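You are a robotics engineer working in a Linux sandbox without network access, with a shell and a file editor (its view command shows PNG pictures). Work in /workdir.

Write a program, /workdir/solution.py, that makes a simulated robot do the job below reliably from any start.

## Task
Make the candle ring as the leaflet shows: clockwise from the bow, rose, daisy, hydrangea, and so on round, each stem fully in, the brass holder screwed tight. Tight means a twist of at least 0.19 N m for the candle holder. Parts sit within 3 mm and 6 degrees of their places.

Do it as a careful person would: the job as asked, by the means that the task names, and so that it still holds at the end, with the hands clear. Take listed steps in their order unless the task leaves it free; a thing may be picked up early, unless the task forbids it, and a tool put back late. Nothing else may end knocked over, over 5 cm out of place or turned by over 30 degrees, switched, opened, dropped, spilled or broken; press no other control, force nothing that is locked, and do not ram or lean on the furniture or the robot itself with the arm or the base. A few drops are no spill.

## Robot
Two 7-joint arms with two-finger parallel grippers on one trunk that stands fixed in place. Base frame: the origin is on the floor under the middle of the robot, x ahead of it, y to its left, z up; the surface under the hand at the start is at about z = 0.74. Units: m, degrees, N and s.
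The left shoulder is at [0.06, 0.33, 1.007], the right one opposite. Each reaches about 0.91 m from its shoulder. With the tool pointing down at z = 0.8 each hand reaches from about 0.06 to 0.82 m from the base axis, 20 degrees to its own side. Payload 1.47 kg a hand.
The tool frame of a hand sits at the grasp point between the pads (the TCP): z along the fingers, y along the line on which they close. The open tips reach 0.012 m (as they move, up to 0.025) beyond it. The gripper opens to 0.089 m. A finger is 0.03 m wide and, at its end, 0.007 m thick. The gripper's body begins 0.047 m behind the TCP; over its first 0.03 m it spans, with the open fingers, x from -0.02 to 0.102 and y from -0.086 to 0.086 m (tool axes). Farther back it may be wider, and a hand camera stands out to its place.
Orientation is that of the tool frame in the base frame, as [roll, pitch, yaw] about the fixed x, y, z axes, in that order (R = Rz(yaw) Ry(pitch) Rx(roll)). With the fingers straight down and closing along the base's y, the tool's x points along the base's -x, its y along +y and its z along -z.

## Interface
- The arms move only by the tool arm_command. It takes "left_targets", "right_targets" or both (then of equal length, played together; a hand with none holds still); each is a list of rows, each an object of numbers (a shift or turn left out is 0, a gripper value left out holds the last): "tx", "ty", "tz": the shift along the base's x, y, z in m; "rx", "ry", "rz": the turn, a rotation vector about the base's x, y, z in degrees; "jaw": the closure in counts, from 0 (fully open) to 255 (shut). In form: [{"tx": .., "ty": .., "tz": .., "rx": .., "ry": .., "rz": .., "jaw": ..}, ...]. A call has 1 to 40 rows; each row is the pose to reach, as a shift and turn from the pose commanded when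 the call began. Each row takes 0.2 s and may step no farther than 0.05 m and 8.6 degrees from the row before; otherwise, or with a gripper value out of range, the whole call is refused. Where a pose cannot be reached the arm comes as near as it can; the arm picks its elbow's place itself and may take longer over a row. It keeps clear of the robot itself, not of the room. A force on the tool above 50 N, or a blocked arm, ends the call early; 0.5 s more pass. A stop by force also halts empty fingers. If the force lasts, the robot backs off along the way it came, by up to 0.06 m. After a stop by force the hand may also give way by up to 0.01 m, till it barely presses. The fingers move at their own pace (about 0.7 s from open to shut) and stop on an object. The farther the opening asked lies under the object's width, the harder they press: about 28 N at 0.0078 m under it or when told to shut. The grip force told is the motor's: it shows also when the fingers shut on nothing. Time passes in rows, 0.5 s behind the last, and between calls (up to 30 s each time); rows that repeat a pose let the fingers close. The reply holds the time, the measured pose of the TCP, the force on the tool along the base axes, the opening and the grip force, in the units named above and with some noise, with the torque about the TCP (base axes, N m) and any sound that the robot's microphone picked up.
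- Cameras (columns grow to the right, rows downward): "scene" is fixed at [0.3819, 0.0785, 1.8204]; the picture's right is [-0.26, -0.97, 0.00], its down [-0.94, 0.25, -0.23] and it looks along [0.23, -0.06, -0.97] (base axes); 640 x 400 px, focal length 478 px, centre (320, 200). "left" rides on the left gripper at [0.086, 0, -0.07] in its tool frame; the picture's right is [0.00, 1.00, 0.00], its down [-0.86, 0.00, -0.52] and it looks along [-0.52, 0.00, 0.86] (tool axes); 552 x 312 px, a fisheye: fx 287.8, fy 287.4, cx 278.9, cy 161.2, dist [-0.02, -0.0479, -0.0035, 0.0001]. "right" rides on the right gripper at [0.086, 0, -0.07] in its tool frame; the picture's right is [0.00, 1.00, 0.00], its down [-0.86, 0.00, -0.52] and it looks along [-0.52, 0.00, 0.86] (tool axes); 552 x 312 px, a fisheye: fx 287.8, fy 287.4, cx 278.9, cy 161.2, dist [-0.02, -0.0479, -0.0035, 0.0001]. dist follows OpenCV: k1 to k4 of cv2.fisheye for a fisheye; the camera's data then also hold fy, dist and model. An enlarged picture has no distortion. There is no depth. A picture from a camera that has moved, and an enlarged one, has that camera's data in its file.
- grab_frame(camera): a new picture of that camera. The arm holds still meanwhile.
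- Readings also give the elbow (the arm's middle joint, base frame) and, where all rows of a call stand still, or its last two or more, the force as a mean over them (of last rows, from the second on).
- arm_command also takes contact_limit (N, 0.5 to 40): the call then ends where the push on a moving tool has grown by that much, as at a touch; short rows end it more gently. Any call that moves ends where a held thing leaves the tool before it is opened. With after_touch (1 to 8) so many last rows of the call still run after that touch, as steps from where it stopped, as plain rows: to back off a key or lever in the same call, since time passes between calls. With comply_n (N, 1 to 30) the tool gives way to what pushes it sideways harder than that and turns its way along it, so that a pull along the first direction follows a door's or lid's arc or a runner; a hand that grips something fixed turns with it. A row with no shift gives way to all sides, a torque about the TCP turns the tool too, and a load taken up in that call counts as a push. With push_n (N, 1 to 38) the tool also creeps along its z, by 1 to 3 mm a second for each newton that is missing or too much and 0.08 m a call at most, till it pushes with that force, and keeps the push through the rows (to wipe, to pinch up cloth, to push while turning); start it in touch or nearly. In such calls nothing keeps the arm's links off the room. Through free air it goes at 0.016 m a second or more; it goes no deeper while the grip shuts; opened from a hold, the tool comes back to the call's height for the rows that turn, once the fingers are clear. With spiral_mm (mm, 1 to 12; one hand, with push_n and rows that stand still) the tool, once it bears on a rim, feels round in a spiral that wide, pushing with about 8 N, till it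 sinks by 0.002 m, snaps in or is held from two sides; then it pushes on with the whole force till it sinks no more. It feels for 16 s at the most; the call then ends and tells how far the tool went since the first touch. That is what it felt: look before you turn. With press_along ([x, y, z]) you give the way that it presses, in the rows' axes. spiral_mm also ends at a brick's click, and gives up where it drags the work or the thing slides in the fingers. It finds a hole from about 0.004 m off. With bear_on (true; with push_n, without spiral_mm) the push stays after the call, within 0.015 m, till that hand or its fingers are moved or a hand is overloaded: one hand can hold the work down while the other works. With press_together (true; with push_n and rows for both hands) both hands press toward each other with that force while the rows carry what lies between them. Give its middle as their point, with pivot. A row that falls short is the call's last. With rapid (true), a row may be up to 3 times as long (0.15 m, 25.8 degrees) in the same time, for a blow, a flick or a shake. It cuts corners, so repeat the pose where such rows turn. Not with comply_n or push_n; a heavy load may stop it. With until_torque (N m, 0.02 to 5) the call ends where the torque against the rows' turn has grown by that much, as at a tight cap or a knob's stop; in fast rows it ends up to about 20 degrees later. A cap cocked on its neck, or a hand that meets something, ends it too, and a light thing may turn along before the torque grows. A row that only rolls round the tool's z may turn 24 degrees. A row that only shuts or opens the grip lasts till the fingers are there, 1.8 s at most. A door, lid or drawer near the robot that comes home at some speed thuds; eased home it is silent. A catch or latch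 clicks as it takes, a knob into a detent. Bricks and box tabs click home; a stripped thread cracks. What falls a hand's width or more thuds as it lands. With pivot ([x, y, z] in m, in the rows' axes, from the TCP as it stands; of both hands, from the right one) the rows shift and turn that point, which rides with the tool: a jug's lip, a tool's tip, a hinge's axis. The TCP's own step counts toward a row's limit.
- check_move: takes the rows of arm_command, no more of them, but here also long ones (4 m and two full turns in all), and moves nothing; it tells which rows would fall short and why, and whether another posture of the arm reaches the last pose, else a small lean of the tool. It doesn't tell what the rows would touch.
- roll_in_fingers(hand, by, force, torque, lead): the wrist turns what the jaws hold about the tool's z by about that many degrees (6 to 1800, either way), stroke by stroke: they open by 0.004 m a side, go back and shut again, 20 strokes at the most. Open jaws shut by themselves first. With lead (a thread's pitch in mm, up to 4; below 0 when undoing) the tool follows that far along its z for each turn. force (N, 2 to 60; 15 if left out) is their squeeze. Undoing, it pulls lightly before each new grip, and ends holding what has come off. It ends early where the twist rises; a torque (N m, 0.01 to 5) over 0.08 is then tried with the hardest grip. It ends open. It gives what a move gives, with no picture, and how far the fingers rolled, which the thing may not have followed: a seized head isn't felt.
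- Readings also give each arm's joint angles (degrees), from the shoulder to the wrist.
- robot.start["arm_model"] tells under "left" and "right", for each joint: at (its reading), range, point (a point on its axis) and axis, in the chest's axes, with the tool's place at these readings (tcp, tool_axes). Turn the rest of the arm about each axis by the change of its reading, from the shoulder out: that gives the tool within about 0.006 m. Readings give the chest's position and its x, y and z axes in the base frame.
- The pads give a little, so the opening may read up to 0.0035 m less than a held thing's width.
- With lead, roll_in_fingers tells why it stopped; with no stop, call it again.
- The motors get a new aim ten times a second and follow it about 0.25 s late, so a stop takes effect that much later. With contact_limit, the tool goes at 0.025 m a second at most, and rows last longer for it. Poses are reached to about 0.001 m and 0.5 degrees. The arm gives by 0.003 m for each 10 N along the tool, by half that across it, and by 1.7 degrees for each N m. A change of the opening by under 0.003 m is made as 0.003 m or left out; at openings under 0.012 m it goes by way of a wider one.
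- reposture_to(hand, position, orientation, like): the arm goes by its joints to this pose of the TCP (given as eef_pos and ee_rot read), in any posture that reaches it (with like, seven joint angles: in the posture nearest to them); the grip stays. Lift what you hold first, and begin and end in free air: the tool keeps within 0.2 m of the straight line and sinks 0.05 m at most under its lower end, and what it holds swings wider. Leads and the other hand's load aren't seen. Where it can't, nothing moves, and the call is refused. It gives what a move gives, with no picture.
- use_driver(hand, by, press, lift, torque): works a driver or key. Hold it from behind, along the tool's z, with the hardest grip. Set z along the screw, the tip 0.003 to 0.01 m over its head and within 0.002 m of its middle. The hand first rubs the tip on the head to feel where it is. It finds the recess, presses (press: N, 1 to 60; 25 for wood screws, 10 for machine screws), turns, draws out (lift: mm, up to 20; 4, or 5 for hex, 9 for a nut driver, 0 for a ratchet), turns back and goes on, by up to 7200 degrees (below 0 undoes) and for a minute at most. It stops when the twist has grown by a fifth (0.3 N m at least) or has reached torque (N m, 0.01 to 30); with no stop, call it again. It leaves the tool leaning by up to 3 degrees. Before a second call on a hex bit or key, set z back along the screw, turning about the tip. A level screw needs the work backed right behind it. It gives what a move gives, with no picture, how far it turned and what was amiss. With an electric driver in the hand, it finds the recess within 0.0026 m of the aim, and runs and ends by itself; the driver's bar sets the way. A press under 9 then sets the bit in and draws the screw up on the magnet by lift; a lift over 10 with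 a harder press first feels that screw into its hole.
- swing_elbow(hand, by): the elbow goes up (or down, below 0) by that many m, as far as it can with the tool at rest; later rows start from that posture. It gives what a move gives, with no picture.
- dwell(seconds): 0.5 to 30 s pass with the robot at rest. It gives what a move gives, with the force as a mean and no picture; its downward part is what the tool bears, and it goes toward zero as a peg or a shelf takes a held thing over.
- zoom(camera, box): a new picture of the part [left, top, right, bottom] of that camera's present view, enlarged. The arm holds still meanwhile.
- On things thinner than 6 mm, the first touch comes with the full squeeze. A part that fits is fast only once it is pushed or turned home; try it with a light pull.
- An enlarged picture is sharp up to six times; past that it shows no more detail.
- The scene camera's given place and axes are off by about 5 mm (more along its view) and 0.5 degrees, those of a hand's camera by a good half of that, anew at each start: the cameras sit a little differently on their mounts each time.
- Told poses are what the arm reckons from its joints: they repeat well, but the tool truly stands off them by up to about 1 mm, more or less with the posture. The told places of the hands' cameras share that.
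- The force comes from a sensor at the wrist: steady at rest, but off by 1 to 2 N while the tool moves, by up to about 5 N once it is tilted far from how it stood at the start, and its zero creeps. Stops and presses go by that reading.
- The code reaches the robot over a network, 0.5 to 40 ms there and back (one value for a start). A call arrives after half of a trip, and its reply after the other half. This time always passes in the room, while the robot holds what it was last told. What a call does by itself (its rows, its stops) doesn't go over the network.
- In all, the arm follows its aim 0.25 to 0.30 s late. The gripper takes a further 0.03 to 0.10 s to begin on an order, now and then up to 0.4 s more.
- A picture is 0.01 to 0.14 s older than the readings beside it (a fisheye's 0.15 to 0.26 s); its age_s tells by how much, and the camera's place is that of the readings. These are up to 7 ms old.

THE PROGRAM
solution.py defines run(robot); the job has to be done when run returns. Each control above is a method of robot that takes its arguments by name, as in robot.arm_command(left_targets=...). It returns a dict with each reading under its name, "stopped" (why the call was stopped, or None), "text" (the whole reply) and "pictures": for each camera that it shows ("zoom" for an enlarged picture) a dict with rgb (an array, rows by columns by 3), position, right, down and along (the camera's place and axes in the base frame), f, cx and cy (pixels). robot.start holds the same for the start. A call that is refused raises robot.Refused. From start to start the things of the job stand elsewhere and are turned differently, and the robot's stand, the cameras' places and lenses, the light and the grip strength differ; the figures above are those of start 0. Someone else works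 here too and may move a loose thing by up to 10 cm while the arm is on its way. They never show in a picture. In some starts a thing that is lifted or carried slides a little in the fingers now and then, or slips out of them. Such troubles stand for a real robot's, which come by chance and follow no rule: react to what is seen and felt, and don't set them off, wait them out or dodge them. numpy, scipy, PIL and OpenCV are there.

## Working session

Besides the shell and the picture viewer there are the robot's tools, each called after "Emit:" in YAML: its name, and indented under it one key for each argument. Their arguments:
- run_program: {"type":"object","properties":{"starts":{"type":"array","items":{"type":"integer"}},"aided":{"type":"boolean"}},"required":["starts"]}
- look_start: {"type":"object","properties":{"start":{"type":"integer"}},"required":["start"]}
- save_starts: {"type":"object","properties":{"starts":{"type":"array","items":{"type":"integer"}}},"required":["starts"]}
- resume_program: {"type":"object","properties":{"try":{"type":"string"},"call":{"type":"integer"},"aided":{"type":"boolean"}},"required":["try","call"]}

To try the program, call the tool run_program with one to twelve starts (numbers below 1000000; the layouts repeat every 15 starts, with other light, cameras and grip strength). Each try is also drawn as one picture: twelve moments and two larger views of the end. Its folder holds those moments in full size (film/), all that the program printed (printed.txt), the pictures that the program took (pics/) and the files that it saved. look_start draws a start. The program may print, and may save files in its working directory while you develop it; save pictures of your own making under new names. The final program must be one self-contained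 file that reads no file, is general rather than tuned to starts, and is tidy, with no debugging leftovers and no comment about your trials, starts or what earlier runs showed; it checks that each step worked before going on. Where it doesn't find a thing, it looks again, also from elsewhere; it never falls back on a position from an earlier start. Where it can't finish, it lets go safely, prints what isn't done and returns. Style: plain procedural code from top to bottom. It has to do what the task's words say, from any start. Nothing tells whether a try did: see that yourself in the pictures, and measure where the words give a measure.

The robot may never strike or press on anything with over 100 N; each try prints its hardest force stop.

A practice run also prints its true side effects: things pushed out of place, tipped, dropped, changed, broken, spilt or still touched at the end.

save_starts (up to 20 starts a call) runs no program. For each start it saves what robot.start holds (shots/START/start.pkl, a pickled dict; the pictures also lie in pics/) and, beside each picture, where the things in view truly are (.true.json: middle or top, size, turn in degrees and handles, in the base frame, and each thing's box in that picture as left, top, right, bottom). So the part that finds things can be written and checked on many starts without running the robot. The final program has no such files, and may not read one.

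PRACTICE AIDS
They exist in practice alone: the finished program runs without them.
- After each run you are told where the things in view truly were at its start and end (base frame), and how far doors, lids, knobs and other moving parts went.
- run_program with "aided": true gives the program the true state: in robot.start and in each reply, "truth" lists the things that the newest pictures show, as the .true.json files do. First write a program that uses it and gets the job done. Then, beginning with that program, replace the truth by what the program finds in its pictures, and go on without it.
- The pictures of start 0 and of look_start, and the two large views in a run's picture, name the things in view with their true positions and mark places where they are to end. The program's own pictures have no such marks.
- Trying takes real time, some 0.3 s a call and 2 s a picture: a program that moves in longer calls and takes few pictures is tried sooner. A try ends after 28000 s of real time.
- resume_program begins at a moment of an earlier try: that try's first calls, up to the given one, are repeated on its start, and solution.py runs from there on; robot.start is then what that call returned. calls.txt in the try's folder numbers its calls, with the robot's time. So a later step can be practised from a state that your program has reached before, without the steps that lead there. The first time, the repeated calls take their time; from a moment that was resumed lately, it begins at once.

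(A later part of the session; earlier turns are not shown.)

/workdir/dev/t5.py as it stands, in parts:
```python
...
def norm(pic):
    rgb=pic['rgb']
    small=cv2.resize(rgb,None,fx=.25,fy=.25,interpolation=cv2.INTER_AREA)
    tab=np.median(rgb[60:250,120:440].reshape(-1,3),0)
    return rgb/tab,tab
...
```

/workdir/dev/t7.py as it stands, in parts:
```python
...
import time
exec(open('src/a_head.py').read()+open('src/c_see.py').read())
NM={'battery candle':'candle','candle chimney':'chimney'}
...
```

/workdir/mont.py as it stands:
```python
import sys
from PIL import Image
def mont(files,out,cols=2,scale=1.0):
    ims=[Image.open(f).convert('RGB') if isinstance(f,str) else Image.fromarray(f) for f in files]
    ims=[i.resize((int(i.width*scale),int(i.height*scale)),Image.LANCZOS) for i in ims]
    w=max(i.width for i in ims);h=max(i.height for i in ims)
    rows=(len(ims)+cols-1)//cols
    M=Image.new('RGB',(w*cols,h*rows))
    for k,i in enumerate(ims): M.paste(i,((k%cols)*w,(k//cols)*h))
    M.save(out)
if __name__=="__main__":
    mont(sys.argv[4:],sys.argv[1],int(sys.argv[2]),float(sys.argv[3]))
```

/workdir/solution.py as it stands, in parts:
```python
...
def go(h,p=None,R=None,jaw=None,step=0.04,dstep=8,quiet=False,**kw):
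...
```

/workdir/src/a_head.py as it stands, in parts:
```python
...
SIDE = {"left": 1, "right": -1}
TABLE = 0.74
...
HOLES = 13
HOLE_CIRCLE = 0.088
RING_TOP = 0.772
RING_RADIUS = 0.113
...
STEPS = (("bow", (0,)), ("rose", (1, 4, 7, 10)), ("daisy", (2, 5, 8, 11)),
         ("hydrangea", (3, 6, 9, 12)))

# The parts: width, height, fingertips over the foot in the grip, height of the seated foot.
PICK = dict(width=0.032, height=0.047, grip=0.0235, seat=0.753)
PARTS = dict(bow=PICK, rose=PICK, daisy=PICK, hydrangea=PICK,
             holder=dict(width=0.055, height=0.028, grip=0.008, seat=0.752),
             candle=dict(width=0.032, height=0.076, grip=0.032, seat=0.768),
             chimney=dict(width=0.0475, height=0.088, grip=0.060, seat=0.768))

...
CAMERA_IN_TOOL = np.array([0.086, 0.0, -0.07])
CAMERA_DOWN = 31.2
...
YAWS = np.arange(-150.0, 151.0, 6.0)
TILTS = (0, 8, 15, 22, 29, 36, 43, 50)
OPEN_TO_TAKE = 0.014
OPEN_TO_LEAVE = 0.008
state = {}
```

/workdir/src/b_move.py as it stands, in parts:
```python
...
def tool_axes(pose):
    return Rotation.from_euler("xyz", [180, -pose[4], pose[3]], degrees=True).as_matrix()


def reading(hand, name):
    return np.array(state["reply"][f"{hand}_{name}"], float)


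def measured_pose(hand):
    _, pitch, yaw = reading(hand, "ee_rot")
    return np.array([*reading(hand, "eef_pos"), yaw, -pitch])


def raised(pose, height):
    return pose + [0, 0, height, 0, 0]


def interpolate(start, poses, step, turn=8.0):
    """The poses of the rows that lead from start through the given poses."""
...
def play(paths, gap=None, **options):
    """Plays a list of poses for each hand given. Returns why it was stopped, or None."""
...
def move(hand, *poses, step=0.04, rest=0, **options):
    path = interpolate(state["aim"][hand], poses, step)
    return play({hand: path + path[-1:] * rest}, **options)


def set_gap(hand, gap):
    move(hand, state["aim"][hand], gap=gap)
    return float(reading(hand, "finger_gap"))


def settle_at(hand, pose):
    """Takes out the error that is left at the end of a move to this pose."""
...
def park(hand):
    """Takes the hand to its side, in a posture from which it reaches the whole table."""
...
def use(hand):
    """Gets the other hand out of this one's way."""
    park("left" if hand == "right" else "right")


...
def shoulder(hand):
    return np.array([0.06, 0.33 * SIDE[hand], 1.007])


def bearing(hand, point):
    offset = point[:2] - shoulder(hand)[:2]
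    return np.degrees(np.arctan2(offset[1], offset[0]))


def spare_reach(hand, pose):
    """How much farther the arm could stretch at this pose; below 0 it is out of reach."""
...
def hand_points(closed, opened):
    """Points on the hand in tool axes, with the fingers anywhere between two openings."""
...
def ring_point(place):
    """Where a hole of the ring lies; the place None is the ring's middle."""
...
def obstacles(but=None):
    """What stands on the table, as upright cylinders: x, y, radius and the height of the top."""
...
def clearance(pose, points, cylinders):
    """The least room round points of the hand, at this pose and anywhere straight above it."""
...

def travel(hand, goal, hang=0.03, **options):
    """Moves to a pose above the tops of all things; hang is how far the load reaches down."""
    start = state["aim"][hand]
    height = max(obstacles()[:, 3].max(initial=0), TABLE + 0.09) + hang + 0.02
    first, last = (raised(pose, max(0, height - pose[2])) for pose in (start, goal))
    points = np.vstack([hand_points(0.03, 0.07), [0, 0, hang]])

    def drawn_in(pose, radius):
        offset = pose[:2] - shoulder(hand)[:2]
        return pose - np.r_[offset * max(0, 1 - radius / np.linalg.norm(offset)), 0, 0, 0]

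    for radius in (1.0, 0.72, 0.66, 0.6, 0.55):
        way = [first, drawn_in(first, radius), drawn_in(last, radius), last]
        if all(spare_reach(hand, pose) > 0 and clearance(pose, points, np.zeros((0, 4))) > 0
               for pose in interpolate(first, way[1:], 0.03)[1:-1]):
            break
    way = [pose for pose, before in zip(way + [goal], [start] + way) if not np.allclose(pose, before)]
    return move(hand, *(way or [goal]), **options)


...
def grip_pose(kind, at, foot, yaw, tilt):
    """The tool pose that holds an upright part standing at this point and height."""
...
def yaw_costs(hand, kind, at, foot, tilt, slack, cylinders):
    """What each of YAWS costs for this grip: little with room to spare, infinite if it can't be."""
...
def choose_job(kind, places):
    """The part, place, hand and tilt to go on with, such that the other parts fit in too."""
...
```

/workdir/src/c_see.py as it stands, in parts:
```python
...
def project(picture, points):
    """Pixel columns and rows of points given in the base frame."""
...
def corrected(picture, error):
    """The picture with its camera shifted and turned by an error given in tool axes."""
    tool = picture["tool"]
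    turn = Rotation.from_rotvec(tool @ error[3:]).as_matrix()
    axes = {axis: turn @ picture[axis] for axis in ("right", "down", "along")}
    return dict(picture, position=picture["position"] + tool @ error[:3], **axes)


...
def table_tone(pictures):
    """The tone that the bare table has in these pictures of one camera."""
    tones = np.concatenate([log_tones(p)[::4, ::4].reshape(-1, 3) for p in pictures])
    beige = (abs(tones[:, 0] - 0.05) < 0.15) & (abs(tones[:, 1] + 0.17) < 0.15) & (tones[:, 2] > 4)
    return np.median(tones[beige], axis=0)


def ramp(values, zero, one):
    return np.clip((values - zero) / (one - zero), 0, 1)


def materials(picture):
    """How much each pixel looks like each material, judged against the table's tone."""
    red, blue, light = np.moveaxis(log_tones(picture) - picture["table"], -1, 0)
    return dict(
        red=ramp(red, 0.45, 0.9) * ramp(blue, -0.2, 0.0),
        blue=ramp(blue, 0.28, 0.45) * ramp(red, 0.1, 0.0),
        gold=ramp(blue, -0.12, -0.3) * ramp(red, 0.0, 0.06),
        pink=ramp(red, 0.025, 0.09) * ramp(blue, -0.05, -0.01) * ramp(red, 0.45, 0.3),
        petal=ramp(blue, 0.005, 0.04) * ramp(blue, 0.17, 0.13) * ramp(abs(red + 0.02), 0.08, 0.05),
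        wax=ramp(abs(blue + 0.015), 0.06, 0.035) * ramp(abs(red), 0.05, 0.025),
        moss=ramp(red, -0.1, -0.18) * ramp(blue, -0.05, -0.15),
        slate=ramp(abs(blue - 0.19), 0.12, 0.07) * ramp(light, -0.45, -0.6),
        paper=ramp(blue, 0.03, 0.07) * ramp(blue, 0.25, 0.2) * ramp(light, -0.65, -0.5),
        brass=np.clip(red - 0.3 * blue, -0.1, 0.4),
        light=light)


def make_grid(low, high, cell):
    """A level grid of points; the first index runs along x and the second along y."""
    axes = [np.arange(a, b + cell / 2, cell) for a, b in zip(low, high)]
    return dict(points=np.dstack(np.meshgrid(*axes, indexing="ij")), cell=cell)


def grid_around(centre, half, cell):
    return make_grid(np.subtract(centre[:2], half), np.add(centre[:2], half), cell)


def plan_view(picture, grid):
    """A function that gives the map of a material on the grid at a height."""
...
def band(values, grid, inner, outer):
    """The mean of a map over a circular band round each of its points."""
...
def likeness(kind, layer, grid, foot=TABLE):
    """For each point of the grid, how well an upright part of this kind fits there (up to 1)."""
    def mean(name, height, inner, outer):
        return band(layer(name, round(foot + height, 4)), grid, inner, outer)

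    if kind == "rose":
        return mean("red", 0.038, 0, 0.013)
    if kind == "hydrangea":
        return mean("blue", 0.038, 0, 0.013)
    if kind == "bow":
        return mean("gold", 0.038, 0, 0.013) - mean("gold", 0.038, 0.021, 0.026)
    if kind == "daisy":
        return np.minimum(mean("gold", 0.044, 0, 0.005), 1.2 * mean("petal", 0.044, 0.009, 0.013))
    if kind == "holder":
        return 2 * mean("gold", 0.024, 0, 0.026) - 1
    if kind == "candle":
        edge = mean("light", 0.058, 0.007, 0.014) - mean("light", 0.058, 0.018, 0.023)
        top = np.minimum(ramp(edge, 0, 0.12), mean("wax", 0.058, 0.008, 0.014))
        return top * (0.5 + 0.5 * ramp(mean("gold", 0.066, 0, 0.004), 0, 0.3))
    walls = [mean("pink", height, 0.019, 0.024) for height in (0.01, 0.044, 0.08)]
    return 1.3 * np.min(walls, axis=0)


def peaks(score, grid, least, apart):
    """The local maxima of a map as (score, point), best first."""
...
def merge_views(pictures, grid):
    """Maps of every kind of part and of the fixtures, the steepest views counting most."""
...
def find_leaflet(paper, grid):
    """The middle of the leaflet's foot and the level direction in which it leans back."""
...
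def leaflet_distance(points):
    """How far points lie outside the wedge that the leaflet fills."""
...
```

```bash
cd /workdir && python3 - <<'E'
s=open('src/b_move.py').read()
s=s.replace('''    return Rotation.from_euler("xyz", [180, -pose[4], pose[3]], degrees=True).as_matrix()
''','''    (cos, upright), (sin, lean) = np.cos(np.radians(pose[3:])), np.sin(np.radians(pose[3:]))
    return np.array([[cos * upright, sin, cos * lean], [sin * upright, -cos, sin * lean],
                     [lean, 0, -upright]])
''')
open('src/b_move.py','w').write(s)
s=open('src/c_see.py').read()
s=s.replace("ramp(blue, -0.05, -0.01) * ramp(red, 0.45, 0.3)","ramp(abs(blue - 0.05), 0.1, 0.06) * ramp(red, 0.45, 0.3)")
s=s.replace("return top * (0.5 + 0.5 * ramp(mean(\"gold\", 0.066, 0, 0.004), 0, 0.3))","return top * (0.3 + 0.7 * ramp(mean(\"gold\", 0.066, 0, 0.005), 0, 0.2))")
open('src/c_see.py','w').write(s)
E
cat > src/d_look.py <<'E'
def list_things(maps, grid, least):
    """The upright parts that the maps show off the ring and within reach."""
    points = grid["points"]
    free = np.min([np.linalg.norm(points - shoulder(hand)[:2], axis=-1) for hand in HANDS], axis=0) < 0.91
    free &= leaflet_distance(np.dstack([points, np.full(points.shape[:2], TABLE)])) > 0.005
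    free &= np.linalg.norm(points - ring_point(None), axis=-1) > RING_RADIUS + 0.008
    things = []
    for kind in ("holder", "rose", "hydrangea", "bow", "daisy", "chimney", "candle"):
        wanted = len(dict(STEPS).get(kind, [None])) - sum(kind == done for done, _ in state["fitted"])
        for _, point in peaks(maps[kind] * free, grid, least, 0.03)[:wanted]:
            things.append(dict(kind=kind, at=point))
            free &= np.linalg.norm(points - point, axis=-1) > PARTS[kind]["width"] / 2 + 0.011
    return things


def snap(hand, point=None, half=None):
    """A picture from this hand: the whole view, or a part enlarged that far round a point."""
    extra = dict(hand=hand, tool=Rotation.from_euler("xyz", reading(hand, "ee_rot"), degrees=True).as_matrix())
    if point is None:
        picture = state["robot"].grab_frame(camera=hand)["pictures"][hand]
    else:
        lens = state["robot"].start["pictures"][hand]
        x, y, z = (point - reading(hand, "eef_pos")) @ extra["tool"] - CAMERA_IN_TOOL
        rows, columns = lens["rgb"].shape[:2]
        size = lens["f"] * np.arctan2(half, np.linalg.norm([x, y, z])) * np.array([1, rows / columns])
        middle = [lens["cx"] + lens["f"] * np.arctan2(y, np.hypot(x, z)),
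                  lens["cy"] + lens["f"] * (np.arctan2(-x, z) - np.radians(CAMERA_DOWN))]
        middle = np.clip(middle, size, np.array([columns, rows]) - size)
        box = [*map(float, middle - size), *map(float, middle + size)]
        picture = state["robot"].zoom(camera=hand, box=box)["pictures"]["zoom"]
    picture = {name: np.array(value) if isinstance(value, list) else value for name, value in picture.items()}
    return corrected(dict(picture, table=state["table"].get(hand), **extra), state["error"][hand])


def camera_pose(at, height, yaw):
    """The tool pose from which the camera looks straight down on a point."""
    pose = np.array([*at, height, yaw, CAMERA_DOWN])
    pose[:3] -= tool_axes(pose) @ CAMERA_IN_TOOL
    return pose


def look_down(hand, at, yaw, half, hang=0.03):
    """An enlarged picture from straight above a point, or from as near to that as can be."""
    height = max(1.0, safe_height(hang) + 0.104)
    points = hand_points(0.03, 0.07)
    inward = (shoulder(hand)[:2] - at) / np.linalg.norm(shoulder(hand)[:2] - at)
    poses = (camera_pose(at + inward * back, height, turn) for back in np.arange(0, 0.4, 0.01)
             for turn in sorted(YAWS, key=lambda turn: abs(turn - yaw)))
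    pose = next(pose for pose in poses
                if spare_reach(hand, pose) > 0.012 and clearance(pose, points, np.zeros((0, 4))) > 0.01)
    travel(hand, pose, hang, rest=2)
    return snap(hand, np.array([*at, RING_TOP]), half)


def overview():
    """Pictures of the whole table, from both hands."""
    pictures = []
    for hand in HANDS:
        park(hand)
    for x, y in ((0.44, 0.16), (0.72, 0.16), (0.76, 0.4), (0.46, 0.4)):
        play({hand: interpolate(state["aim"][hand], [camera_pose((x, y * SIDE[hand]), 1.16, 0)] * 3, 0.045)
              for hand in HANDS}, gap=0)
        pictures += [snap(hand) for hand in HANDS]
    return pictures


def survey():
    """Finds the leaflet, the ring, the racks and the loose parts."""
    pictures = overview()
    for hand in HANDS:
        if hand not in state["table"]:
            state["table"][hand] = table_tone([p for p in pictures if p["hand"] == hand])
    pictures = [dict(p, table=state["table"][p["hand"]]) for p in pictures]
    grid = make_grid((0.26, -0.64), (1.06, 0.64), 0.002)
    maps = merge_views(pictures, grid)
    state["leaflet"] = find_leaflet(maps["paper"], grid) or state["leaflet"]
    moss = band(maps["moss"], grid, 0.06, RING_RADIUS) - band(maps["moss"], grid, 0, 0.05)
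    rings = peaks(moss * band(maps["slate"], grid, 0.03, 0.05), grid, 0.08, 0.2)
    if not rings:
        return False
    state["ring"] = dict(centre=rings[0][1], angle=state["ring"]["angle"] if state["ring"] else np.pi)
    coarse = grid["points"][::5, ::5]
    state["racks"] = coarse[(maps["slate"][::5, ::5] > 0.5)
                            & (np.linalg.norm(coarse - ring_point(None), axis=-1) > RING_RADIUS)]
    state["things"] = list_things(maps, grid, 0.35)
    return True


# ---------------------------------------------------------------- the ring

def eyelet_likeness(layer, grid):
    """How well a hole's brass eyelet fits at each point of the grid."""
    reach = int(round(0.008 / grid["cell"]))
    radius = np.hypot(*np.mgrid[-reach:reach + 1, -reach:reach + 1]) * grid["cell"]
    pattern = np.clip((0.0014 - abs(radius - 0.0057)) / grid["cell"] + 0.5, 0, 1).astype(np.float32)
    brass = cv2.copyMakeBorder(layer("brass", RING_TOP), *[reach] * 4, cv2.BORDER_REPLICATE)
    return cv2.matchTemplate(brass, pattern, cv2.TM_CCOEFF_NORMED)


def read_ring(picture):
    """Fits the ring to a picture. Returns where each hole, or the pick in it, is seen."""
    ring, fitted = state["ring"], {place: kind for kind, place in state["fitted"] if place is not None}
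    grid = grid_around(ring["centre"], 0.126, 0.0006)
    layer = plan_view(picture, grid)
    maps = {kind: likeness(kind, layer, grid, PICK["seat"]) for kind in set(fitted.values())}
    maps[None] = eyelet_likeness(layer, grid)
    wide = {kind: cv2.dilate(np.maximum(values, 0) ** 2, np.ones((5, 5))) for kind, values in maps.items()}
    middle, span = len(grid["points"]) // 2, 25
    best = (-1, None)
    for turn in np.arange(-180, 180) if fitted else np.arange(-14, 15):
        angles = ring["angle"] + np.radians(turn) - np.arange(HOLES) * 2 * np.pi / HOLES
        cells = middle + np.round(HOLE_CIRCLE / grid["cell"] * np.c_[np.cos(angles), np.sin(angles)]).astype(int)
        score = sum(wide[fitted.get(place)][i - span:i + span + 1, j - span:j + span + 1]
                    for place, (i, j) in enumerate(cells)) - 0.002 * abs(turn)
        if score.max() > best[0]:
            best = (score.max(), cells + np.unravel_index(score.argmax(), score.shape) - span)
    seen = {}
    for place, (i, j) in enumerate(best[1]):
        window = np.s_[i - 12:i + 13, j - 12:j + 13]
        found = peaks(maps[fitted.get(place)][window], dict(points=grid["points"][window]), 0.55, 0.03)
        if found and np.linalg.norm(found[0][1] - grid["points"][i, j]) < 0.0045:
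            seen[place] = found[0][1]
    if len(seen) < 6:
        return {}
    spokes = np.exp(-2j * np.pi * np.array(list(seen)) / HOLES)
    points = np.array(list(seen.values())) @ [1, 1j]
    centre, first = np.linalg.lstsq(np.c_[np.ones(len(spokes)), spokes], points, rcond=None)[0]
    state["ring"] = dict(centre=np.array([centre.real, centre.imag]), angle=np.angle(first))
    return seen


def calibrate(hand):
    """Finds how the camera sits on its mount, from views of the ring's eyelets at several yaws."""
    use(hand)
    views = []
    for turn in (-80, -30, 30, 80):
        centre = ring_point(None)
        inward = (shoulder(hand)[:2] - centre) / np.linalg.norm(shoulder(hand)[:2] - centre)
        poses = (camera_pose(centre + inward * back, 1.02, bearing(hand, centre) + turn)
                 for back in np.arange(0, 0.3, 0.01))
        travel(hand, next(pose for pose in poses if spare_reach(hand, pose) > 0.02), rest=2)
        picture = snap(hand, np.array([*centre, RING_TOP]), 0.14)
        seen = read_ring(picture)
        if seen:
            views.append((picture, np.array(list(seen)),
                          project(picture, [[*point, RING_TOP] for point in seen.values()])))

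    def misfit(values):
        parts = [values[3:] / [0.003, 0.003, 0.003, 0.005, 0.005, 0.005]]
        for picture, places, pixels in views:
            angles = values[2] - places * 2 * np.pi / HOLES
            points = [*values[:2], RING_TOP] + HOLE_CIRCLE * np.c_[np.cos(angles), np.sin(angles), 0 * angles]
            parts.append((project(corrected(picture, values[3:]), points) - pixels).ravel() / 2)
        return np.concatenate(parts)

    if len(views) < 3:
        return False
    guess = [*ring_point(None), state["ring"]["angle"], 0, 0, 0, 0, 0, 0]
    values = least_squares(misfit, guess, x_scale=0.001).x
    state["ring"] = dict(centre=values[:2], angle=values[2])
    state["error"][hand] = state["error"][hand] + values[3:]
    return True


E
cat > src/e_work.py <<'E'
# ---------------------------------------------------------------- taking and placing

def hang_of(kind):
    """How far a held part may reach below the TCP."""
    return PARTS[kind]["grip"] + 0.03


def best_grip(job, at, foot, slack, but=None):
    """The grip pose with the most room at the job's tilt, or None."""
    costs = yaw_costs(job["hand"], job["kind"], at, foot, job["tilt"], slack, obstacles(but))
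    return grip_pose(job["kind"], at, foot, YAWS[costs.argmin()], job["tilt"]) if costs.min() < np.inf else None


def locate(picture, kind, near, foot=TABLE, least=0.45):
    """Where the picture shows an upright part of this kind close to a point, or None."""
    grid = grid_around(near, 0.06, 0.0005)
    score = likeness(kind, plan_view(picture, grid), grid, foot)
    found = peaks(score * (np.linalg.norm(grid["points"] - near, axis=-1) < 0.024), grid, least, 0.04)
    return found[0][1] if found and np.linalg.norm(found[0][1] - near) < 0.016 else None


def has_strangers(picture, at):
    """Whether the picture shows a part near this point where none is known to stand."""
    grid = grid_around(at, 0.12, 0.002)
    layer = plan_view(picture, grid)
    things = list_things({kind: likeness(kind, layer, grid) for kind in PARTS}, grid, 0.65)
    return any(all(np.linalg.norm(thing["at"] - known["at"]) > 0.018 for known in state["things"])
               for thing in things if np.linalg.norm(thing["at"] - at) < 0.1)


def take(job):
    """Picks up the job's part. Returns whether the hand holds it."""
    hand, kind, thing = job["hand"], job["kind"], job["thing"]
    width = PARTS[kind]["width"]
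    use(hand)
    grip = best_grip(job, thing["at"], TABLE, OPEN_TO_TAKE, thing)
    set_gap(hand, width + OPEN_TO_TAKE)
    picture = look_down(hand, thing["at"], grip[3], 0.12)
    at = locate(picture, kind, thing["at"])
    note('close', job, at)
    if at is None or has_strangers(picture, at):
        return False
    thing["at"] = at
    grip = best_grip(job, at, TABLE, OPEN_TO_TAKE, thing)
    if grip is None:
        return False
    above = raised(grip, PARTS[kind]["height"] - PARTS[kind]["grip"] + 0.015)
    if travel(hand, above, rest=1):
        return False
    again = locate(snap(hand, np.array([*at, TABLE + PARTS[kind]["grip"]]), 0.07), kind, at, least=0.3)
    note('hover', job, again)
    if again is None or np.linalg.norm(again - at) > 0.007:
        return False
    settle_at(hand, above)
    if not move(hand, grip, step=0.012) and abs(set_gap(hand, 0) - width) < 0.004:
        state["things"] = [other for other in state["things"] if other is not thing]
        note('grip', job, snap(hand, np.array([*at, TABLE + PARTS[kind]["grip"]]), 0.05))
        return True
    set_gap(hand, width + OPEN_TO_TAKE)
    move(hand, above)
    return False


def lower_into(hand, seated):
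    """Lowers the load until it bears; returns how high above its seat it stays."""
    move(hand, raised(seated, -0.004), contact_limit=5)
    note('touch', hand, seated)
    if measured_pose(hand)[2] - seated[2] > 0.003:
        play({hand: [state["aim"][hand]] * 3}, push_n=9, spiral_mm=4, press_along=[0, 0, -1])
        note('spiral', hand, seated)
    return measured_pose(hand)[2] - seated[2]


def put(job):
    """Sets the held part into its place and lets go. Returns whether it went in."""
    hand, kind, place = job["hand"], job["kind"], job["place"]
    part, hang = PARTS[kind], hang_of(kind)
    seated = best_grip(job, ring_point(place), part["seat"], OPEN_TO_LEAVE)
    seen = read_ring(look_down(hand, ring_point(place), seated[3], 0.15 if place is None else 0.2, hang))
    at = seen.get(place, ring_point(place))
    note('ring', job, seen, at)
    seated = best_grip(job, at, part["seat"], OPEN_TO_LEAVE)
    above = raised(seated, part["rim"] - part["seat"] + 0.008)
    travel(hand, above, hang, step=0.03)
    settle_at(hand, above)
    note('held', job, snap(hand, np.array([*at, part["rim"] + 0.008 + part["grip"]]), 0.05))
    high = lower_into(hand, seated)
    set_gap(hand, part["width"] + OPEN_TO_LEAVE)
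    move(hand, raised(state["aim"][hand], part["height"] - part["grip"] + 0.015), step=0.015)
    state["fitted"].append((kind, place))
    seen = read_ring(look_down(hand, ring_point(place), seated[3], 0.15 if place is None else 0.2))
    note('after', job, seen, high)
    return True


def twist(hand, samples=4):
    """The mean torque with which the hand is held back in turning clockwise."""
    torques = []
    for _ in range(samples):
        state["reply"] = state["robot"].dwell(seconds=0.5)
        torques.append(reading(hand, "torque")[2])
    return np.mean(torques)


def screw_holder():
    """Turns the holder down its stud stroke by stroke. Returns whether it is tight."""
    part, centre = PARTS["holder"], ring_point(None)
    around = obstacles()
    around = around[np.linalg.norm(around[:, :2] - centre, axis=1) > 0.01]
    ways = [(hand, tilt, YAWS[yaw_costs(hand, "holder", centre, part["seat"], tilt, 0.01, around) < np.inf])
            for hand in HANDS for tilt in TILTS[:4]]
    hand, tilt, yaws = max(ways, key=lambda way: min(len(way[2]), 36) - 0.5 * way[1])
    first, last = min(yaws.max(), yaws.mean() + 105), max(yaws.min(), yaws.mean() - 105)

    def arc(start, end, turn):
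        count = int(np.ceil(abs(end - start) / turn))
        return [grip_pose("holder", centre, part["seat"], yaw, tilt)
                for yaw in np.linspace(start, end, count + 1)[1:]]

    use(hand)
    set_gap(hand, part["width"] + 0.012)
    travel(hand, raised(grip_pose("holder", centre, part["seat"], first, tilt), 0.03))
    move(hand, grip_pose("holder", centre, part["seat"], first, tilt), step=0.012)
    turned, torque = 0.0, 0.0
    while turned < 2400:
        set_gap(hand, 0)
        stop = play({hand: arc(first, last, 8)}, until_torque=0.08)
        turned += first - state["aim"][hand][3]
        note('stroke', hand, turned, stop)
        set_gap(hand, part["width"] + 0.009)
        play({hand: arc(state["aim"][hand][3], first, 8 if tilt else 16)})
        if not stop:
            continue
        zero = twist(hand)
        set_gap(hand, 0)
        for pose in arc(first, first - 48, 3):
            play({hand: [pose]})
            torque = twist(hand, 3) - zero
            note('creep', hand, torque)
            if torque > 0.26:
                break
        turned += first - pose[3]
        set_gap(hand, part["width"] + 0.009)
        if torque > 0.26:
            break
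        play({hand: arc(state["aim"][hand][3], first, 8)})
    move(hand, raised(state["aim"][hand], 0.04), step=0.015)
    read_ring(look_down(hand, centre, state["aim"][hand][3], 0.15))
    return torque > 0.26


def fit(kind, places):
    """Brings parts of one kind into these places. Returns whether all are in."""
    for _ in range(len(places) + 4):
        left = [place for place in places if (kind, place) not in state["fitted"]]
        if not left:
            return True
        job = choose_job(kind, left)
        note('job', job)
        if not (job and job["cost"] < 1e4 and take(job) and put(job)):
            survey()
            note('survey')
    return all((kind, place) in state["fitted"] for place in places)


def run(robot):
    state.clear()
    state.update(robot=robot, reply=robot.start, table={}, error={hand: np.zeros(6) for hand in HANDS},
                 leaflet=None, ring=None, racks=[], things=[], fitted=[])
    state["aim"] = {hand: measured_pose(hand) for hand in HANDS}
    survey()
    note('survey')
    for hand in HANDS:
        calibrate(hand)
        note('cal', hand)
    fit("holder", [None])
    screw_holder()
    for kind, places in (*STEPS, ("candle", [None]), ("chimney", [None])):
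        fit(kind, places)
    for hand in HANDS:
        park(hand)
E
cat > src/z_dev.py <<'E'


import time as _time
NM={'battery candle':'candle','candle chimney':'chimney','candle holder':'holder'}
D=dict(truth=[],log=open('log.txt','w'))
def out(*a,loud=False):
    t=' '.join(str(x) for x in a); D['log'].write('%.0f '%state['reply']['time_s']+t+'\n'); D['log'].flush()
    if loud: print(t)
def mm(v): return '['+' '.join('%.1f'%x for x in np.atleast_1d(v)*1000)+']'
def tru(kind,p):
    T=[t for t in D['truth'] if NM.get(t['name'],t['name'].split()[0])==kind]
    return min(T,key=lambda t:np.linalg.norm(np.array(t['centre'][:2])-p[:2])) if T else None
def err(kind,p):
    t=None if p is None else tru(kind,p)
    return 'n/a' if t is None else mm(p-t['centre'][:2])+' tilt %s foot %s'%(t['tilt'],t['foot_top_z'][0])
def note(tag,*a):
    if tag=='survey':
        out('survey',len(state['things']),' '.join(t['kind'][:2] for t in state['things']),state['ring'],state['leaflet'],loud=len(state['fitted'])>0)
    elif tag=='cal': out('cal',a[0],mm(state['error'][a[0]]),err('moss',ring_point(None)),np.degrees(state['ring']['angle']))
    elif tag=='job':
        j=a[0]; out('JOB',j and (j['kind'],j['place'],j['hand'],j['tilt'],round(j['cost']),mm(j['thing']['at'])))
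    elif tag in('close','hover'): out(' ',tag,a[0]['kind'],None if a[1] is None else mm(a[1]-a[0]['thing']['at']),'err',err(a[0]['kind'],a[1]))
    elif tag in('grip','held'):
        j=a[0]; h=j['hand']; p=measured_pose(h); t=tru(j['kind'],p)
        n=grip_pose(j['kind'],(0,0),0,p[3],p[4]); foot=p[:3]-n[:3]; s='n/a'
        if t:
            d=np.array(t['centre'])-foot-[0,0,PARTS[j['kind']]['height']/2]
            s=mm(d@Rotation.from_euler('z',p[3],degrees=True).as_matrix())+' tilt %s'%t['tilt']
        out(' ',tag,j['kind'],'inhand',s,'gap',reading(h,'finger_gap'),'yaw %.0f'%p[3],'track',mm((p-state['aim'][h])[:3]))
    elif tag=='ring': out('  ring',len(a[1]),a[0]['place'] in a[1],mm(a[2]-ring_point(a[0]['place'])),err('moss',ring_point(None)),'%.1f'%np.degrees(state['ring']['angle']))
    elif tag in('touch','spiral'): out(' ',tag,mm((measured_pose(a[0])-a[1])[:3]),reading(a[0],'force'),(state['reply']['stopped'] or '')[:70])
    elif tag=='after':
        j=a[0]; out('  after',len(a[1]),mm(a[1][j['place']]-ring_point(j['place'])) if j['place'] in a[1] else None,'high',mm(a[2]),err(j['kind'],ring_point(j['place'])),'ring',err('moss',ring_point(None)))
    elif tag=='stroke': out('  stroke %.0f'%a[1],reading(a[0],'force'),reading(a[0],'torque'),(a[2] or '')[:60])
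    elif tag=='creep': out('  creep %.3f'%a[1],reading(a[0],'force'))
    else: out(' ',tag,*a)
class Spy:
    def __init__(s,r): s.r=r; s.start=r.start; s.Refused=r.Refused; s.n=0
    def __getattr__(s,name):
        def f(**k):
            r=getattr(s.r,name)(**k); s.n+=1
            if 'truth' in r and r.get('pictures'): D['truth']=r['truth']
            st=r.get('stopped')
            if st and not ('contact_limit' in k and 'force on the tool changed' in st) and 'torque grew' not in st and 'spiral_mm' not in k: out('STOP',s.n,name,st[:150],loud=True)
            for key in r:
                if 'sound' in key or 'hear' in key: out('SOUND',s.n,r[key],loud=True)
            return r
        return f
_run=run
def run(robot):
    t=_time.process_time()
    _run(Spy(robot))
    print('cpu %.0f'%(_time.process_time()-t),'fitted',len(state['fitted']))
E
python3 - <<'E'
s=open('/workdir/src/a_head.py').read()
s=s.replace("# The parts: width, height, fingertips over the foot in the grip, height of the seated foot.","# The parts: width, height, the fingertips' height over the foot in the grip, and the heights\n# at which the foot sits in its place and at which it may first touch on the way there.")
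s=s.replace("grip=0.0235, seat=0.753)","grip=0.0235, seat=0.753, rim=RING_TOP)").replace("seat=0.752)","seat=0.752, rim=0.768)").replace("grip=0.032, seat=0.768)","grip=0.032, seat=0.768, rim=0.78)").replace("grip=0.060, seat=0.768)","grip=0.060, seat=0.768, rim=0.844)")
open('/workdir/src/a_head.py','w').write(s)
s=open('/workdir/src/b_move.py').read()
s=s.replace('''def travel(''','''def safe_height(hang):
    """The TCP's height at which a load that reaches this far down passes over everything."""
    return max(obstacles()[:, 3].max(initial=0), TABLE + 0.09) + hang + 0.015


def travel(''').replace('''    height = max(obstacles()[:, 3].max(initial=0), TABLE + 0.09) + hang + 0.02
''','''    height = safe_height(hang)
''')
open('/workdir/src/b_move.py','w').write(s)
E
cat > build.sh <<'E'
#!/bin/sh
cd /workdir && cat src/a_head.py src/b_move.py src/c_see.py src/d_look.py src/e_work.py src/z_dev.py > solution.py && python3 -m py_compile solution.py
E
chmod +x build.sh; ./build.sh
```

```text
(no output)
```

Emit:
run_program:
  starts: [1]
  aided: true

```text
start 1: the program ran to its end; ended at 665 s after 438 calls; force stops 0; side effects: none; picture: runs/013_start1/film.png
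truly, at the start (base frame, m): moss ring base middle [0.704, 0.057, 0.756], turned -94.0 degrees; daisy pick middle [0.854, 0.508, 0.763], turned -49.0 degrees; rose pick middle [0.634, 0.27, 0.763], turned 26.0 degrees; hydrangea pick middle [0.558, 0.334, 0.763], turned 111.0 degrees; bow pick middle [0.659, 0.394, 0.763], turned -67.0 degrees; rose pick middle [0.488, 0.35, 0.763], turned 45.0 degrees; daisy pick middle [0.894, 0.307, 0.763], turned -132.0 degrees; hydrangea pick middle [0.625, 0.484, 0.763], turned 179.0 degrees; rose pick middle [0.454, -0.214, 0.763], turned -49.0 degrees; hydrangea pick middle [0.728, -0.34, 0.763], turned 166.0 degrees; daisy pick middle [0.799, -0.32, 0.763], turned -44.0 degrees; daisy pick middle [0.655, -0.315, 0.763], turned -172.0 degrees; hydrangea pick middle [0.556, -0.181, 0.763], turned 32.0 degrees; rose pick middle [0.538, -0.028, 0.763], turned 96.0 degrees; battery candle middle [0.5, 0.172, 0.778], turned 155.0 degrees; candle chimney middle [0.639, -0.141, 0.784], turned 177.0 degrees
truly, at the end (base frame, m): moss ring base middle [0.702, 0.057, 0.756], turned -94.0 degrees; daisy pick middle [0.772, 0.111, 0.776], turned -97.0 degrees; rose pick middle [0.739, 0.138, 0.776], turned 15.0 degrees; hydrangea pick middle [0.789, 0.072, 0.776], turned 32.0 degrees; bow pick middle [0.615, 0.063, 0.776], turned -98.0 degrees; rose pick middle [0.627, 0.104, 0.776], turned -45.0 degrees; daisy pick middle [0.658, 0.133, 0.776], turned -90.0 degrees; hydrangea pick middle [0.698, 0.145, 0.776], turned 169.0 degrees; rose pick middle [0.686, -0.03, 0.776], turned -44.0 degrees; hydrangea pick middle [0.622, 0.022, 0.776], turned -81.0 degrees; daisy pick middle [0.764, -0.006, 0.776], turned 3.0 degrees;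 daisy pick middle [0.648, -0.012, 0.776], turned -175.0 degrees; hydrangea pick middle [0.728, -0.027, 0.776], turned 33.0 degrees; rose pick middle [0.786, 0.03, 0.776], turned 109.0 degrees; battery candle middle [0.703, 0.058, 0.806], turned 154.0 degrees; candle chimney middle [0.702, 0.058, 0.812], turned -175.0 degrees
survey 2 ch ca {'centre': array([0.7014477 , 0.05765846]), 'angle': np.float64(3.066830694286361)} {'foot': array([0.902, 0.032]), 'back': array([ 0.99862953, -0.05233596])}
survey 1 ch {'centre': array([0.70122314, 0.05699024]), 'angle': np.float64(3.0643439132771415)} {'foot': array([0.9  , 0.032]), 'back': array([ 0.99862953, -0.05233596])}
cpu 49 fitted 16
```

```bash
cd /workdir; cut -c1-170 runs/013_start1/log.txt | awk 'NR<62 || NR>118'
```

```text
16 survey 16 ho ro ro ro ro hy hy hy hy bo da da da da ch ca {'centre': array([0.70231442, 0.05845246]), 'angle': 3.141592653589793} {'foot': array([0.9 , 0.03]), 'back':
34 cal left [3.3 -0.8 -1.1 0.4 1.6 0.2] [-0.6 0.3] tilt 0 foot 0.74 175.89887328641058
51 cal right [-2.8 -1.1 0.5 2.0 -1.5 -6.5] [0.3 -0.4] tilt 0 foot 0.74 176.13607467466144
51 JOB ('holder', None, 'left', 8, 7, '[517.7 106.6]')
64   close holder [1.9 -0.3] err n/a
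66   hover holder [-0.6 0.7] err n/a
69   grip holder inhand n/a gap 0.0548 yaw -54 track [-0.2 0.2 0.3]
72   ring 9 False [0.0 0.0] [-0.6 -0.3] tilt 0 foot 0.74 175.9
74   held holder inhand n/a gap 0.0548 yaw -24 track [0.4 -0.4 0.5]
76   touch [-0.1 0.3 4.2] [ 0.2 -0.2  0.5] stopped in row 1 (left hand): the force on the tool changed by as much
81   spiral [-1.9 0.9 4.0] [-0.4 -0.1  0.6] stopped in row 3 (left hand): it sank and bears again, or is held from
85   after 11 None high [4.0] n/a ring [-0.9 1.2] tilt 0 foot 0.74
102   stroke 210 [ 0.2 -3.6  0.2] [ 0.05 -0.03  0.03] 
116   stroke 420 [ 0.2 -3.   0. ] [ 0.03 -0.05  0.03] 
131   stroke 630 [-0.3 -3.2  0.1] [ 0.01 -0.03  0.04] 
146   stroke 840 [ 0.4 -4.   0.2] [ 0.03 -0.03  0.03] 
162   stroke 1050 [ 0.1 -3.6 -0.3] [ 0.04 -0.07  0.03] 
178   stroke 1260 [ 0.3 -2.7  0.1] [-0.01 -0.05  0.03] 
190   stroke 1416 [-0.8 -0.3  0.2] [-0.01 -0.06 -0.12] stopped in row 20 (left hand): the torque grew by the amount
203   creep 0.138 [-0.1  0.3  2.7]
207   creep 0.168 [0.2 0.3 2.6]
211   creep 0.212 [0.3 0.2 2.5]
215   creep 0.265 [ 0.3 -0.3  2.5]
219 JOB ('bow', 0, 'left', 0, 0, '[655.5 391.5]')
225   close bow [2.7 3.0] err [-0.8 0.4] tilt 0 foot 0.74
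227   hover bow [1.5 -0.2] err [0.8 0.2] tilt 0 foot 0.74
229   grip bow inhand [0.8 0.6 0.7] tilt 0 gap 0.0305 yaw 6 track [0.1 -0.1 -0.2]
233   ring 13 True [-0.2 0.0] [0.4 0.8] tilt 0 foot 0.74 176.0
236   held bow inhand [0.2 0.2 0.6] tilt 0 gap 0.0305 yaw -24 track [0.3 -0.1 -0.1]
238   touch [-0.0 -0.6 -0.5] [0.1 0.1 0.4] stopped in row 1 (left hand): the force on the tool changed by as much
242   after 13 [0.3 0.0] high [-0.5] [-0.6 0.8] tilt 0 foot 0.753 ring [0.2 0.7] tilt 0 foot 0.74
242 JOB ('rose', 1, 'left', 0, 4, '[485.4 350.4]')
248   close rose [2.2 1.7] err [-0.3 2.1] tilt 0 foot 0.74
250   hover rose [-4.1 -1.5] err [-4.4 0.6] tilt 0 foot 0.74
253   grip rose inhand [1.3 0.7 0.9] tilt 1 gap 0.0305 yaw -0 track [0.0 0.2 -0.5]
257   ring 12 True [-0.1 0.1] [-0.2 0.6] tilt 0 foot 0.74 176.0
259   held rose inhand [0.3 -0.2 0.6] tilt 1 gap 0.0305 yaw -90 track [0.4 0.4 0.9]
261   touch [0.3 0.6 -0.5] [0.2 0.2 0.8] stopped in row 1 (left hand): the force on the tool changed by as much
266   after 13 [1.2 0.7] high [-0.5] [0.0 0.1] tilt 0 foot 0.753 ring [-0.2 0.7] tilt 0 foot 0.74
266 JOB ('rose', 10, 'right', 0, 5, '[459.1 -213.8]')
275   close rose [-3.1 -0.6] err [2.0 -0.3] tilt 0 foot 0.74
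277   hover rose [-4.5 -1.3] err [-2.5 -1.6] tilt 0 foot 0.74
280   grip rose inhand [-0.6 -0.7 0.4] tilt 0 gap 0.0313 yaw 18 track [0.4 0.2 0.0]
283   ring 11 True [-0.1 -0.2] [0.6 0.2] tilt 0 foot 0.74 176.3
286   held rose inhand [-1.3 -0.3 0.5] tilt 0 gap 0.0313 yaw 24 track [-0.1 0.3 -0.1]
287   touch [0.7 0.6 -0.4] [-1.4 -0.2  4.5] 
292   after 12 [1.2 -0.1] high [-0.4] [0.2 0.9] tilt 0 foot 0.753 ring [0.3 0.4] tilt 0 foot 0.74
292 JOB ('rose', 4, 'left', 8, 5, '[630.8 271.4]')
303   close rose [2.5 0.6] err [-0.7 2.0] tilt 0 foot 0.74
305   hover rose [-3.7 0.1] err [-4.5 2.1] tilt 0 foot 0.74
309   grip rose inhand [0.9 -0.5 1.3] tilt 2 gap 0.0316 yaw -6 track [-0.1 0.6 0.2]
312   ring 8 True [-0.6 0.3] [0.0 0.6] tilt 0 foot 0.74 175.9
315   held rose inhand [0.7 -0.1 0.7] tilt 2 gap 0.0316 yaw -18 track [0.0 0.6 -0.2]
317   touch [0.3 0.1 -0.7] [0.1 0.4 0.6] stopped in row 1 (left hand): the force on the tool changed by as much
321   after 9 [0.3 1.9] high [-0.7] [-0.1 -0.3] tilt 0 foot 0.753 ring [0.0 0.8] tilt 0 foot 0.74
321 JOB ('rose', 7, 'left', 22, 14, '[538.6 -27.1]')
325   close rose [-2.4 -0.5] err [-1.8 0.3] tilt 0 foot 0.74
327   hover rose [-1.6 1.1] err [-3.4 1.4] tilt 0 foot 0.74
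331   grip rose inhand [2.1 0.2 0.8] tilt 0 gap 0.0308 yaw -36 track [0.0 -0.3 -0.3]
334   ring 6 True [0.8 -0.2] [-0.7 2.1] tilt 0 foot 0.74 175.5
336   held rose inhand [2.2 0.3 0.3] tilt 1 gap 0.0308 yaw -24 track [0.2 -0.5 0.2]
514   touch [-0.4 0.4 -0.2] [-0.8  1.2  0.5] stopped in row 1 (right hand): the force on the tool changed by as muc
518   after 11 [-0.1 0.2] high [-0.2] [0.6 -0.6] tilt 0 foot 0.753 ring [0.9 -0.5] tilt 0 foot 0.74
518 JOB ('hydrangea', 6, 'left', 36, 44, '[554.4 333.2]')
527   close hydrangea [3.3 0.9] err [-0.3 0.0] tilt 0 foot 0.74
529   hover hydrangea [0.3 0.3] err [-0.0 0.3] tilt 0 foot 0.74
531   grip hydrangea inhand [0.2 -0.1 0.6] tilt 1 gap 0.0313 yaw -0 track [0.1 0.1 -0.1]
535   ring 10 True [-0.8 0.3] [0.6 0.9] tilt 0 foot 0.74 175.8
537   held hydrangea inhand [0.0 0.4 -0.3] tilt 1 gap 0.0313 yaw -78 track [-0.0 0.0 0.8]
539   touch [0.7 -0.4 -0.2] [-0.4  0.3  4.7] 
543   after 11 [-0.5 -0.0] high [-0.2] [0.2 0.4] tilt 0 foot 0.753 ring [0.5 0.8] tilt 0 foot 0.74
543 JOB ('candle', None, 'left', 8, 5, '[496.2 171.8]')
547   close candle [2.3 0.3] err [-1.5 0.1] tilt 0 foot 0.74
549   hover candle None err n/a
563 survey 2 ch ca {'centre': array([0.7014477 , 0.05765846]), 'angle': np.float64(3.066830694286361)} {'foot': array([0.902, 0.032]), 'back': array([ 0.99862953, -0.0523
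563 JOB ('candle', None, 'left', 8, 5, '[499.4 172.1]')
574   close candle [-0.6 -0.0] err [-1.2 0.1] tilt 0 foot 0.74
575   hover candle [0.3 -0.2] err [-0.8 -0.1] tilt 0 foot 0.74
578   grip candle inhand [0.6 0.6 0.2] tilt 0 gap 0.0316 yaw -18 track [0.4 -0.4 -0.2]
581   ring 10 False [0.0 0.0] [-0.4 -0.0] tilt 0 foot 0.74 176.2
583   held candle inhand [1.0 0.6 -0.1] tilt 0 gap 0.0316 yaw -24 track [0.2 -0.1 0.2]
585   touch [-0.6 -0.1 -0.0] [0.2 0.3 0.4] stopped in row 1 (left hand): the force on the tool changed by as much
589   after 11 None high [-0.0] [0.1 0.9] tilt 0 foot 0.768 ring [0.1 0.9] tilt 0 foot 0.74
589 JOB ('chimney', None, 'left', 15, 18, '[636.8 -140.5]')
592   close chimney None err n/a
611 survey 1 ch {'centre': array([0.70122314, 0.05699024]), 'angle': np.float64(3.0643439132771415)} {'foot': array([0.9  , 0.032]), 'back': array([ 0.99862953, -0.052335
611 JOB ('chimney', None, 'right', 15, 18, '[637.2 -140.5]')
622   close chimney [-2.4 0.6] err [-4.2 1.1] tilt 0 foot 0.74
623   hover chimney [-0.2 -4.1] err [-4.4 -3.0] tilt 0 foot 0.74
628   grip chimney inhand [4.9 0.1 -0.2] tilt 0 gap 0.0475 yaw 18 track [-0.4 -0.8 0.2]
631   ring 9 False [0.0 0.0] [0.2 0.9] tilt 0 foot 0.74 175.6
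634   held chimney inhand [4.4 -0.5 0.1] tilt 0 gap 0.0475 yaw 30 track [-0.3 0.3 -0.1]
637   touch [0.3 0.4 12.5] [-0.4 -0.1  0.6] stopped in row 3 (right hand): the force on the tool changed by as muc
654   spiral [-3.3 -1.1 11.7] [-1.7 -3.6  7.7] 
659   after 11 None high [11.7] [0.9 -0.4] tilt 0 foot 0.768 ring [0.9 0.6] tilt 0 foot 0.74
```

View /workdir/runs/013_start1/film.png

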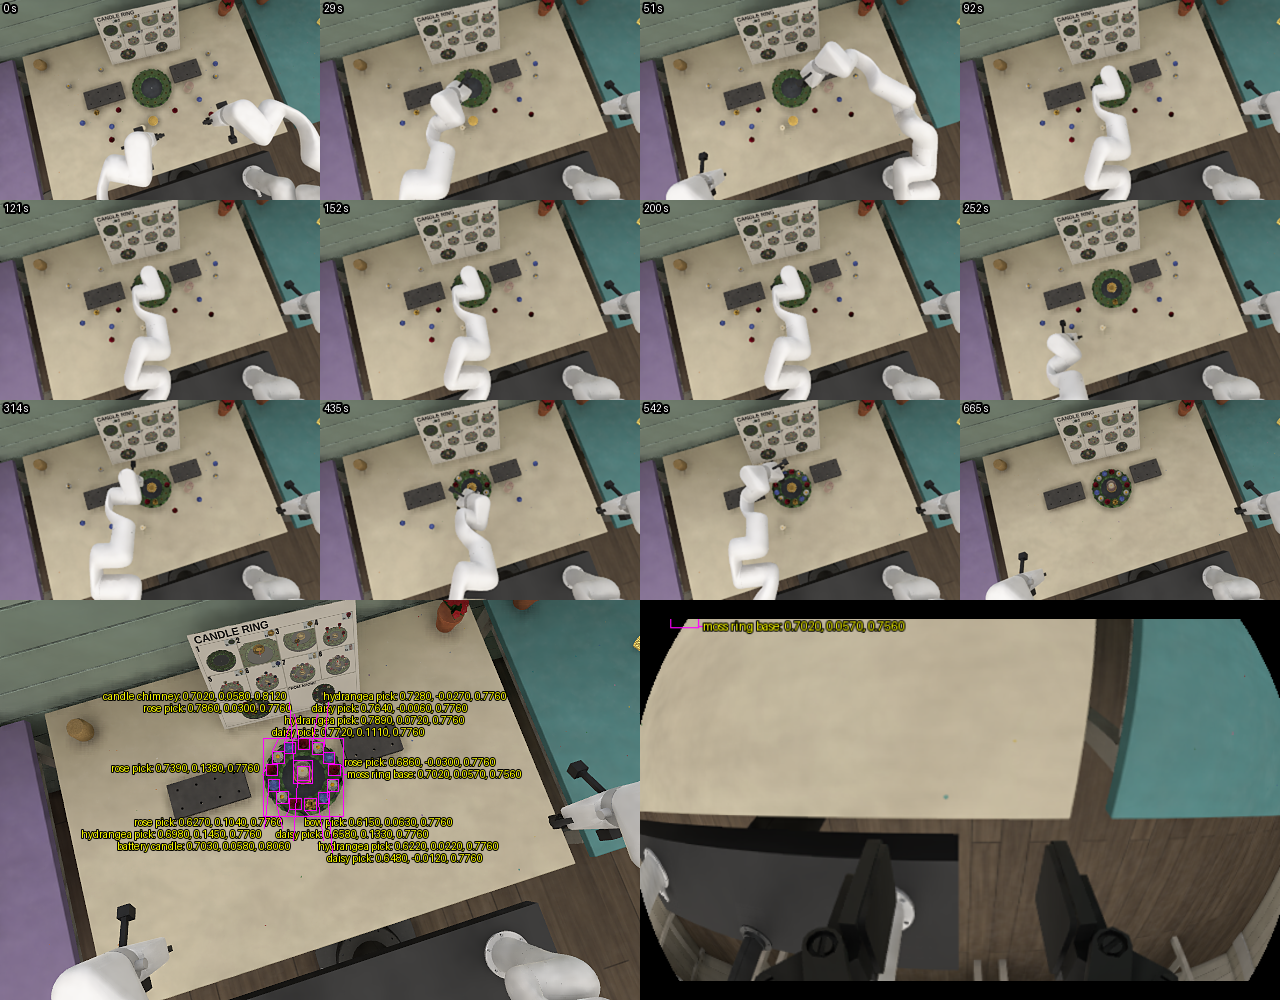

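```bash
cd /workdir && df -h . | tail -1; du -sh runs/013_start1; ls runs/013_start1/pics/*.png | wc -l; grep -n -E "zoom|grab" runs/013_start1/calls.txt | sed -n '9,60p' | awk '{printf "%s:%s ", $1,$2}'; ls runs/013_start1/pics/*zoom.png | xargs -n1 basename | tr '\n' ' '
```

```text
/dev/vda        252G  1.7G   80G   2% /
58M	runs/013_start1
135
17:17:26.3 19:19:28.8 21:21:31.4 23:23:33.9 27:27:43.3 29:29:45.8 31:31:48.4 33:33:50.9 38:38:64.1 40:40:66.3 43:43:69.2 45:45:71.9 47:47:73.8 53:53:85.4 115:115:219.3 118:118:224.7 120:120:226.9 123:123:229.3 125:125:232.9 128:128:236.0 133:133:242.2 136:136:248.0 138:138:250.1 141:141:252.6 143:143:256.9 145:145:259.2 150:150:265.5 155:155:275.3 157:157:277.4 160:160:279.8 162:162:283.1 164:164:285.6 169:169:291.9 174:174:302.9 176:176:304.9 181:181:309.4 183:183:312.1 186:186:315.0 191:191:321.1 194:194:325.3 196:196:327.0 200:200:330.7 202:202:333.7 204:204:335.7 210:210:344.4 215:215:354.3 217:217:356.5 220:220:359.1 222:222:362.5 224:224:364.9 229:229:371.1 232:232:376.0 020_zoom.png 023_zoom.png 025_zoom.png 028_zoom.png 033_zoom.png 036_zoom.png 038_zoom.png 041_zoom.png 047_zoom.png 050_zoom.png 053_zoom.png 056_zoom.png 058_zoom.png 065_zoom.png 142_zoom.png 146_zoom.png 148_zoom.png 151_zoom.png 153_zoom.png 156_zoom.png 162_zoom.png 165_zoom.png 167_zoom.png 171_zoom.png 173_zoom.png 175_zoom.png 181_zoom.png 186_zoom.png 188_zoom.png 192_zoom.png 194_zoom.png 196_zoom.png 201_zoom.png 207_zoom.png 209_zoom.png 214_zoom.png 216_zoom.png 220_zoom.png 225_zoom.png 228_zoom.png 230_zoom.png 234_zoom.png 237_zoom.png 239_zoom.png 245_zoom.png 251_zoom.png 253_zoom.png 256_zoom.png 258_zoom.png 260_zoom.png 266_zoom.png 269_zoom.png 271_zoom.png 274_zoom.png 276_zoom.png 279_zoom.png 285_zoom.png 290_zoom.png 292_zoom.png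 295_zoom.png 298_zoom.png 300_zoom.png 305_zoom.png 308_zoom.png 310_zoom.png 314_zoom.png 316_zoom.png 319_zoom.png 324_zoom.png 327_zoom.png 329_zoom.png 333_zoom.png 335_zoom.png 338_zoom.png 343_zoom.png 348_zoom.png 350_zoom.png 355_zoom.png 359_zoom.png 361_zoom.png 366_zoom.png 369_zoom.png 371_zoom.png 374_zoom.png 376_zoom.png 378_zoom.png 384_zoom.png 389_zoom.png 391_zoom.png 394_zoom.png 396_zoom.png 398_zoom.png 404_zoom.png 407_zoom.png 409_zoom.png 428_zoom.png 430_zoom.png 433_zoom.png 435_zoom.png 437_zoom.png 442_zoom.png 445_zoom.png 464_zoom.png 466_zoom.png 471_zoom.png 473_zoom.png 477_zoom.png 483_zoom.png 
```

```bash
cd /workdir && P=runs/013_start1/pics; python3 mont.py pics/a.png 4 0.85 $P/{056,194,216,228,151,171,192,196,409,435,464,471}_zoom.png
```

```text
(no output)
```

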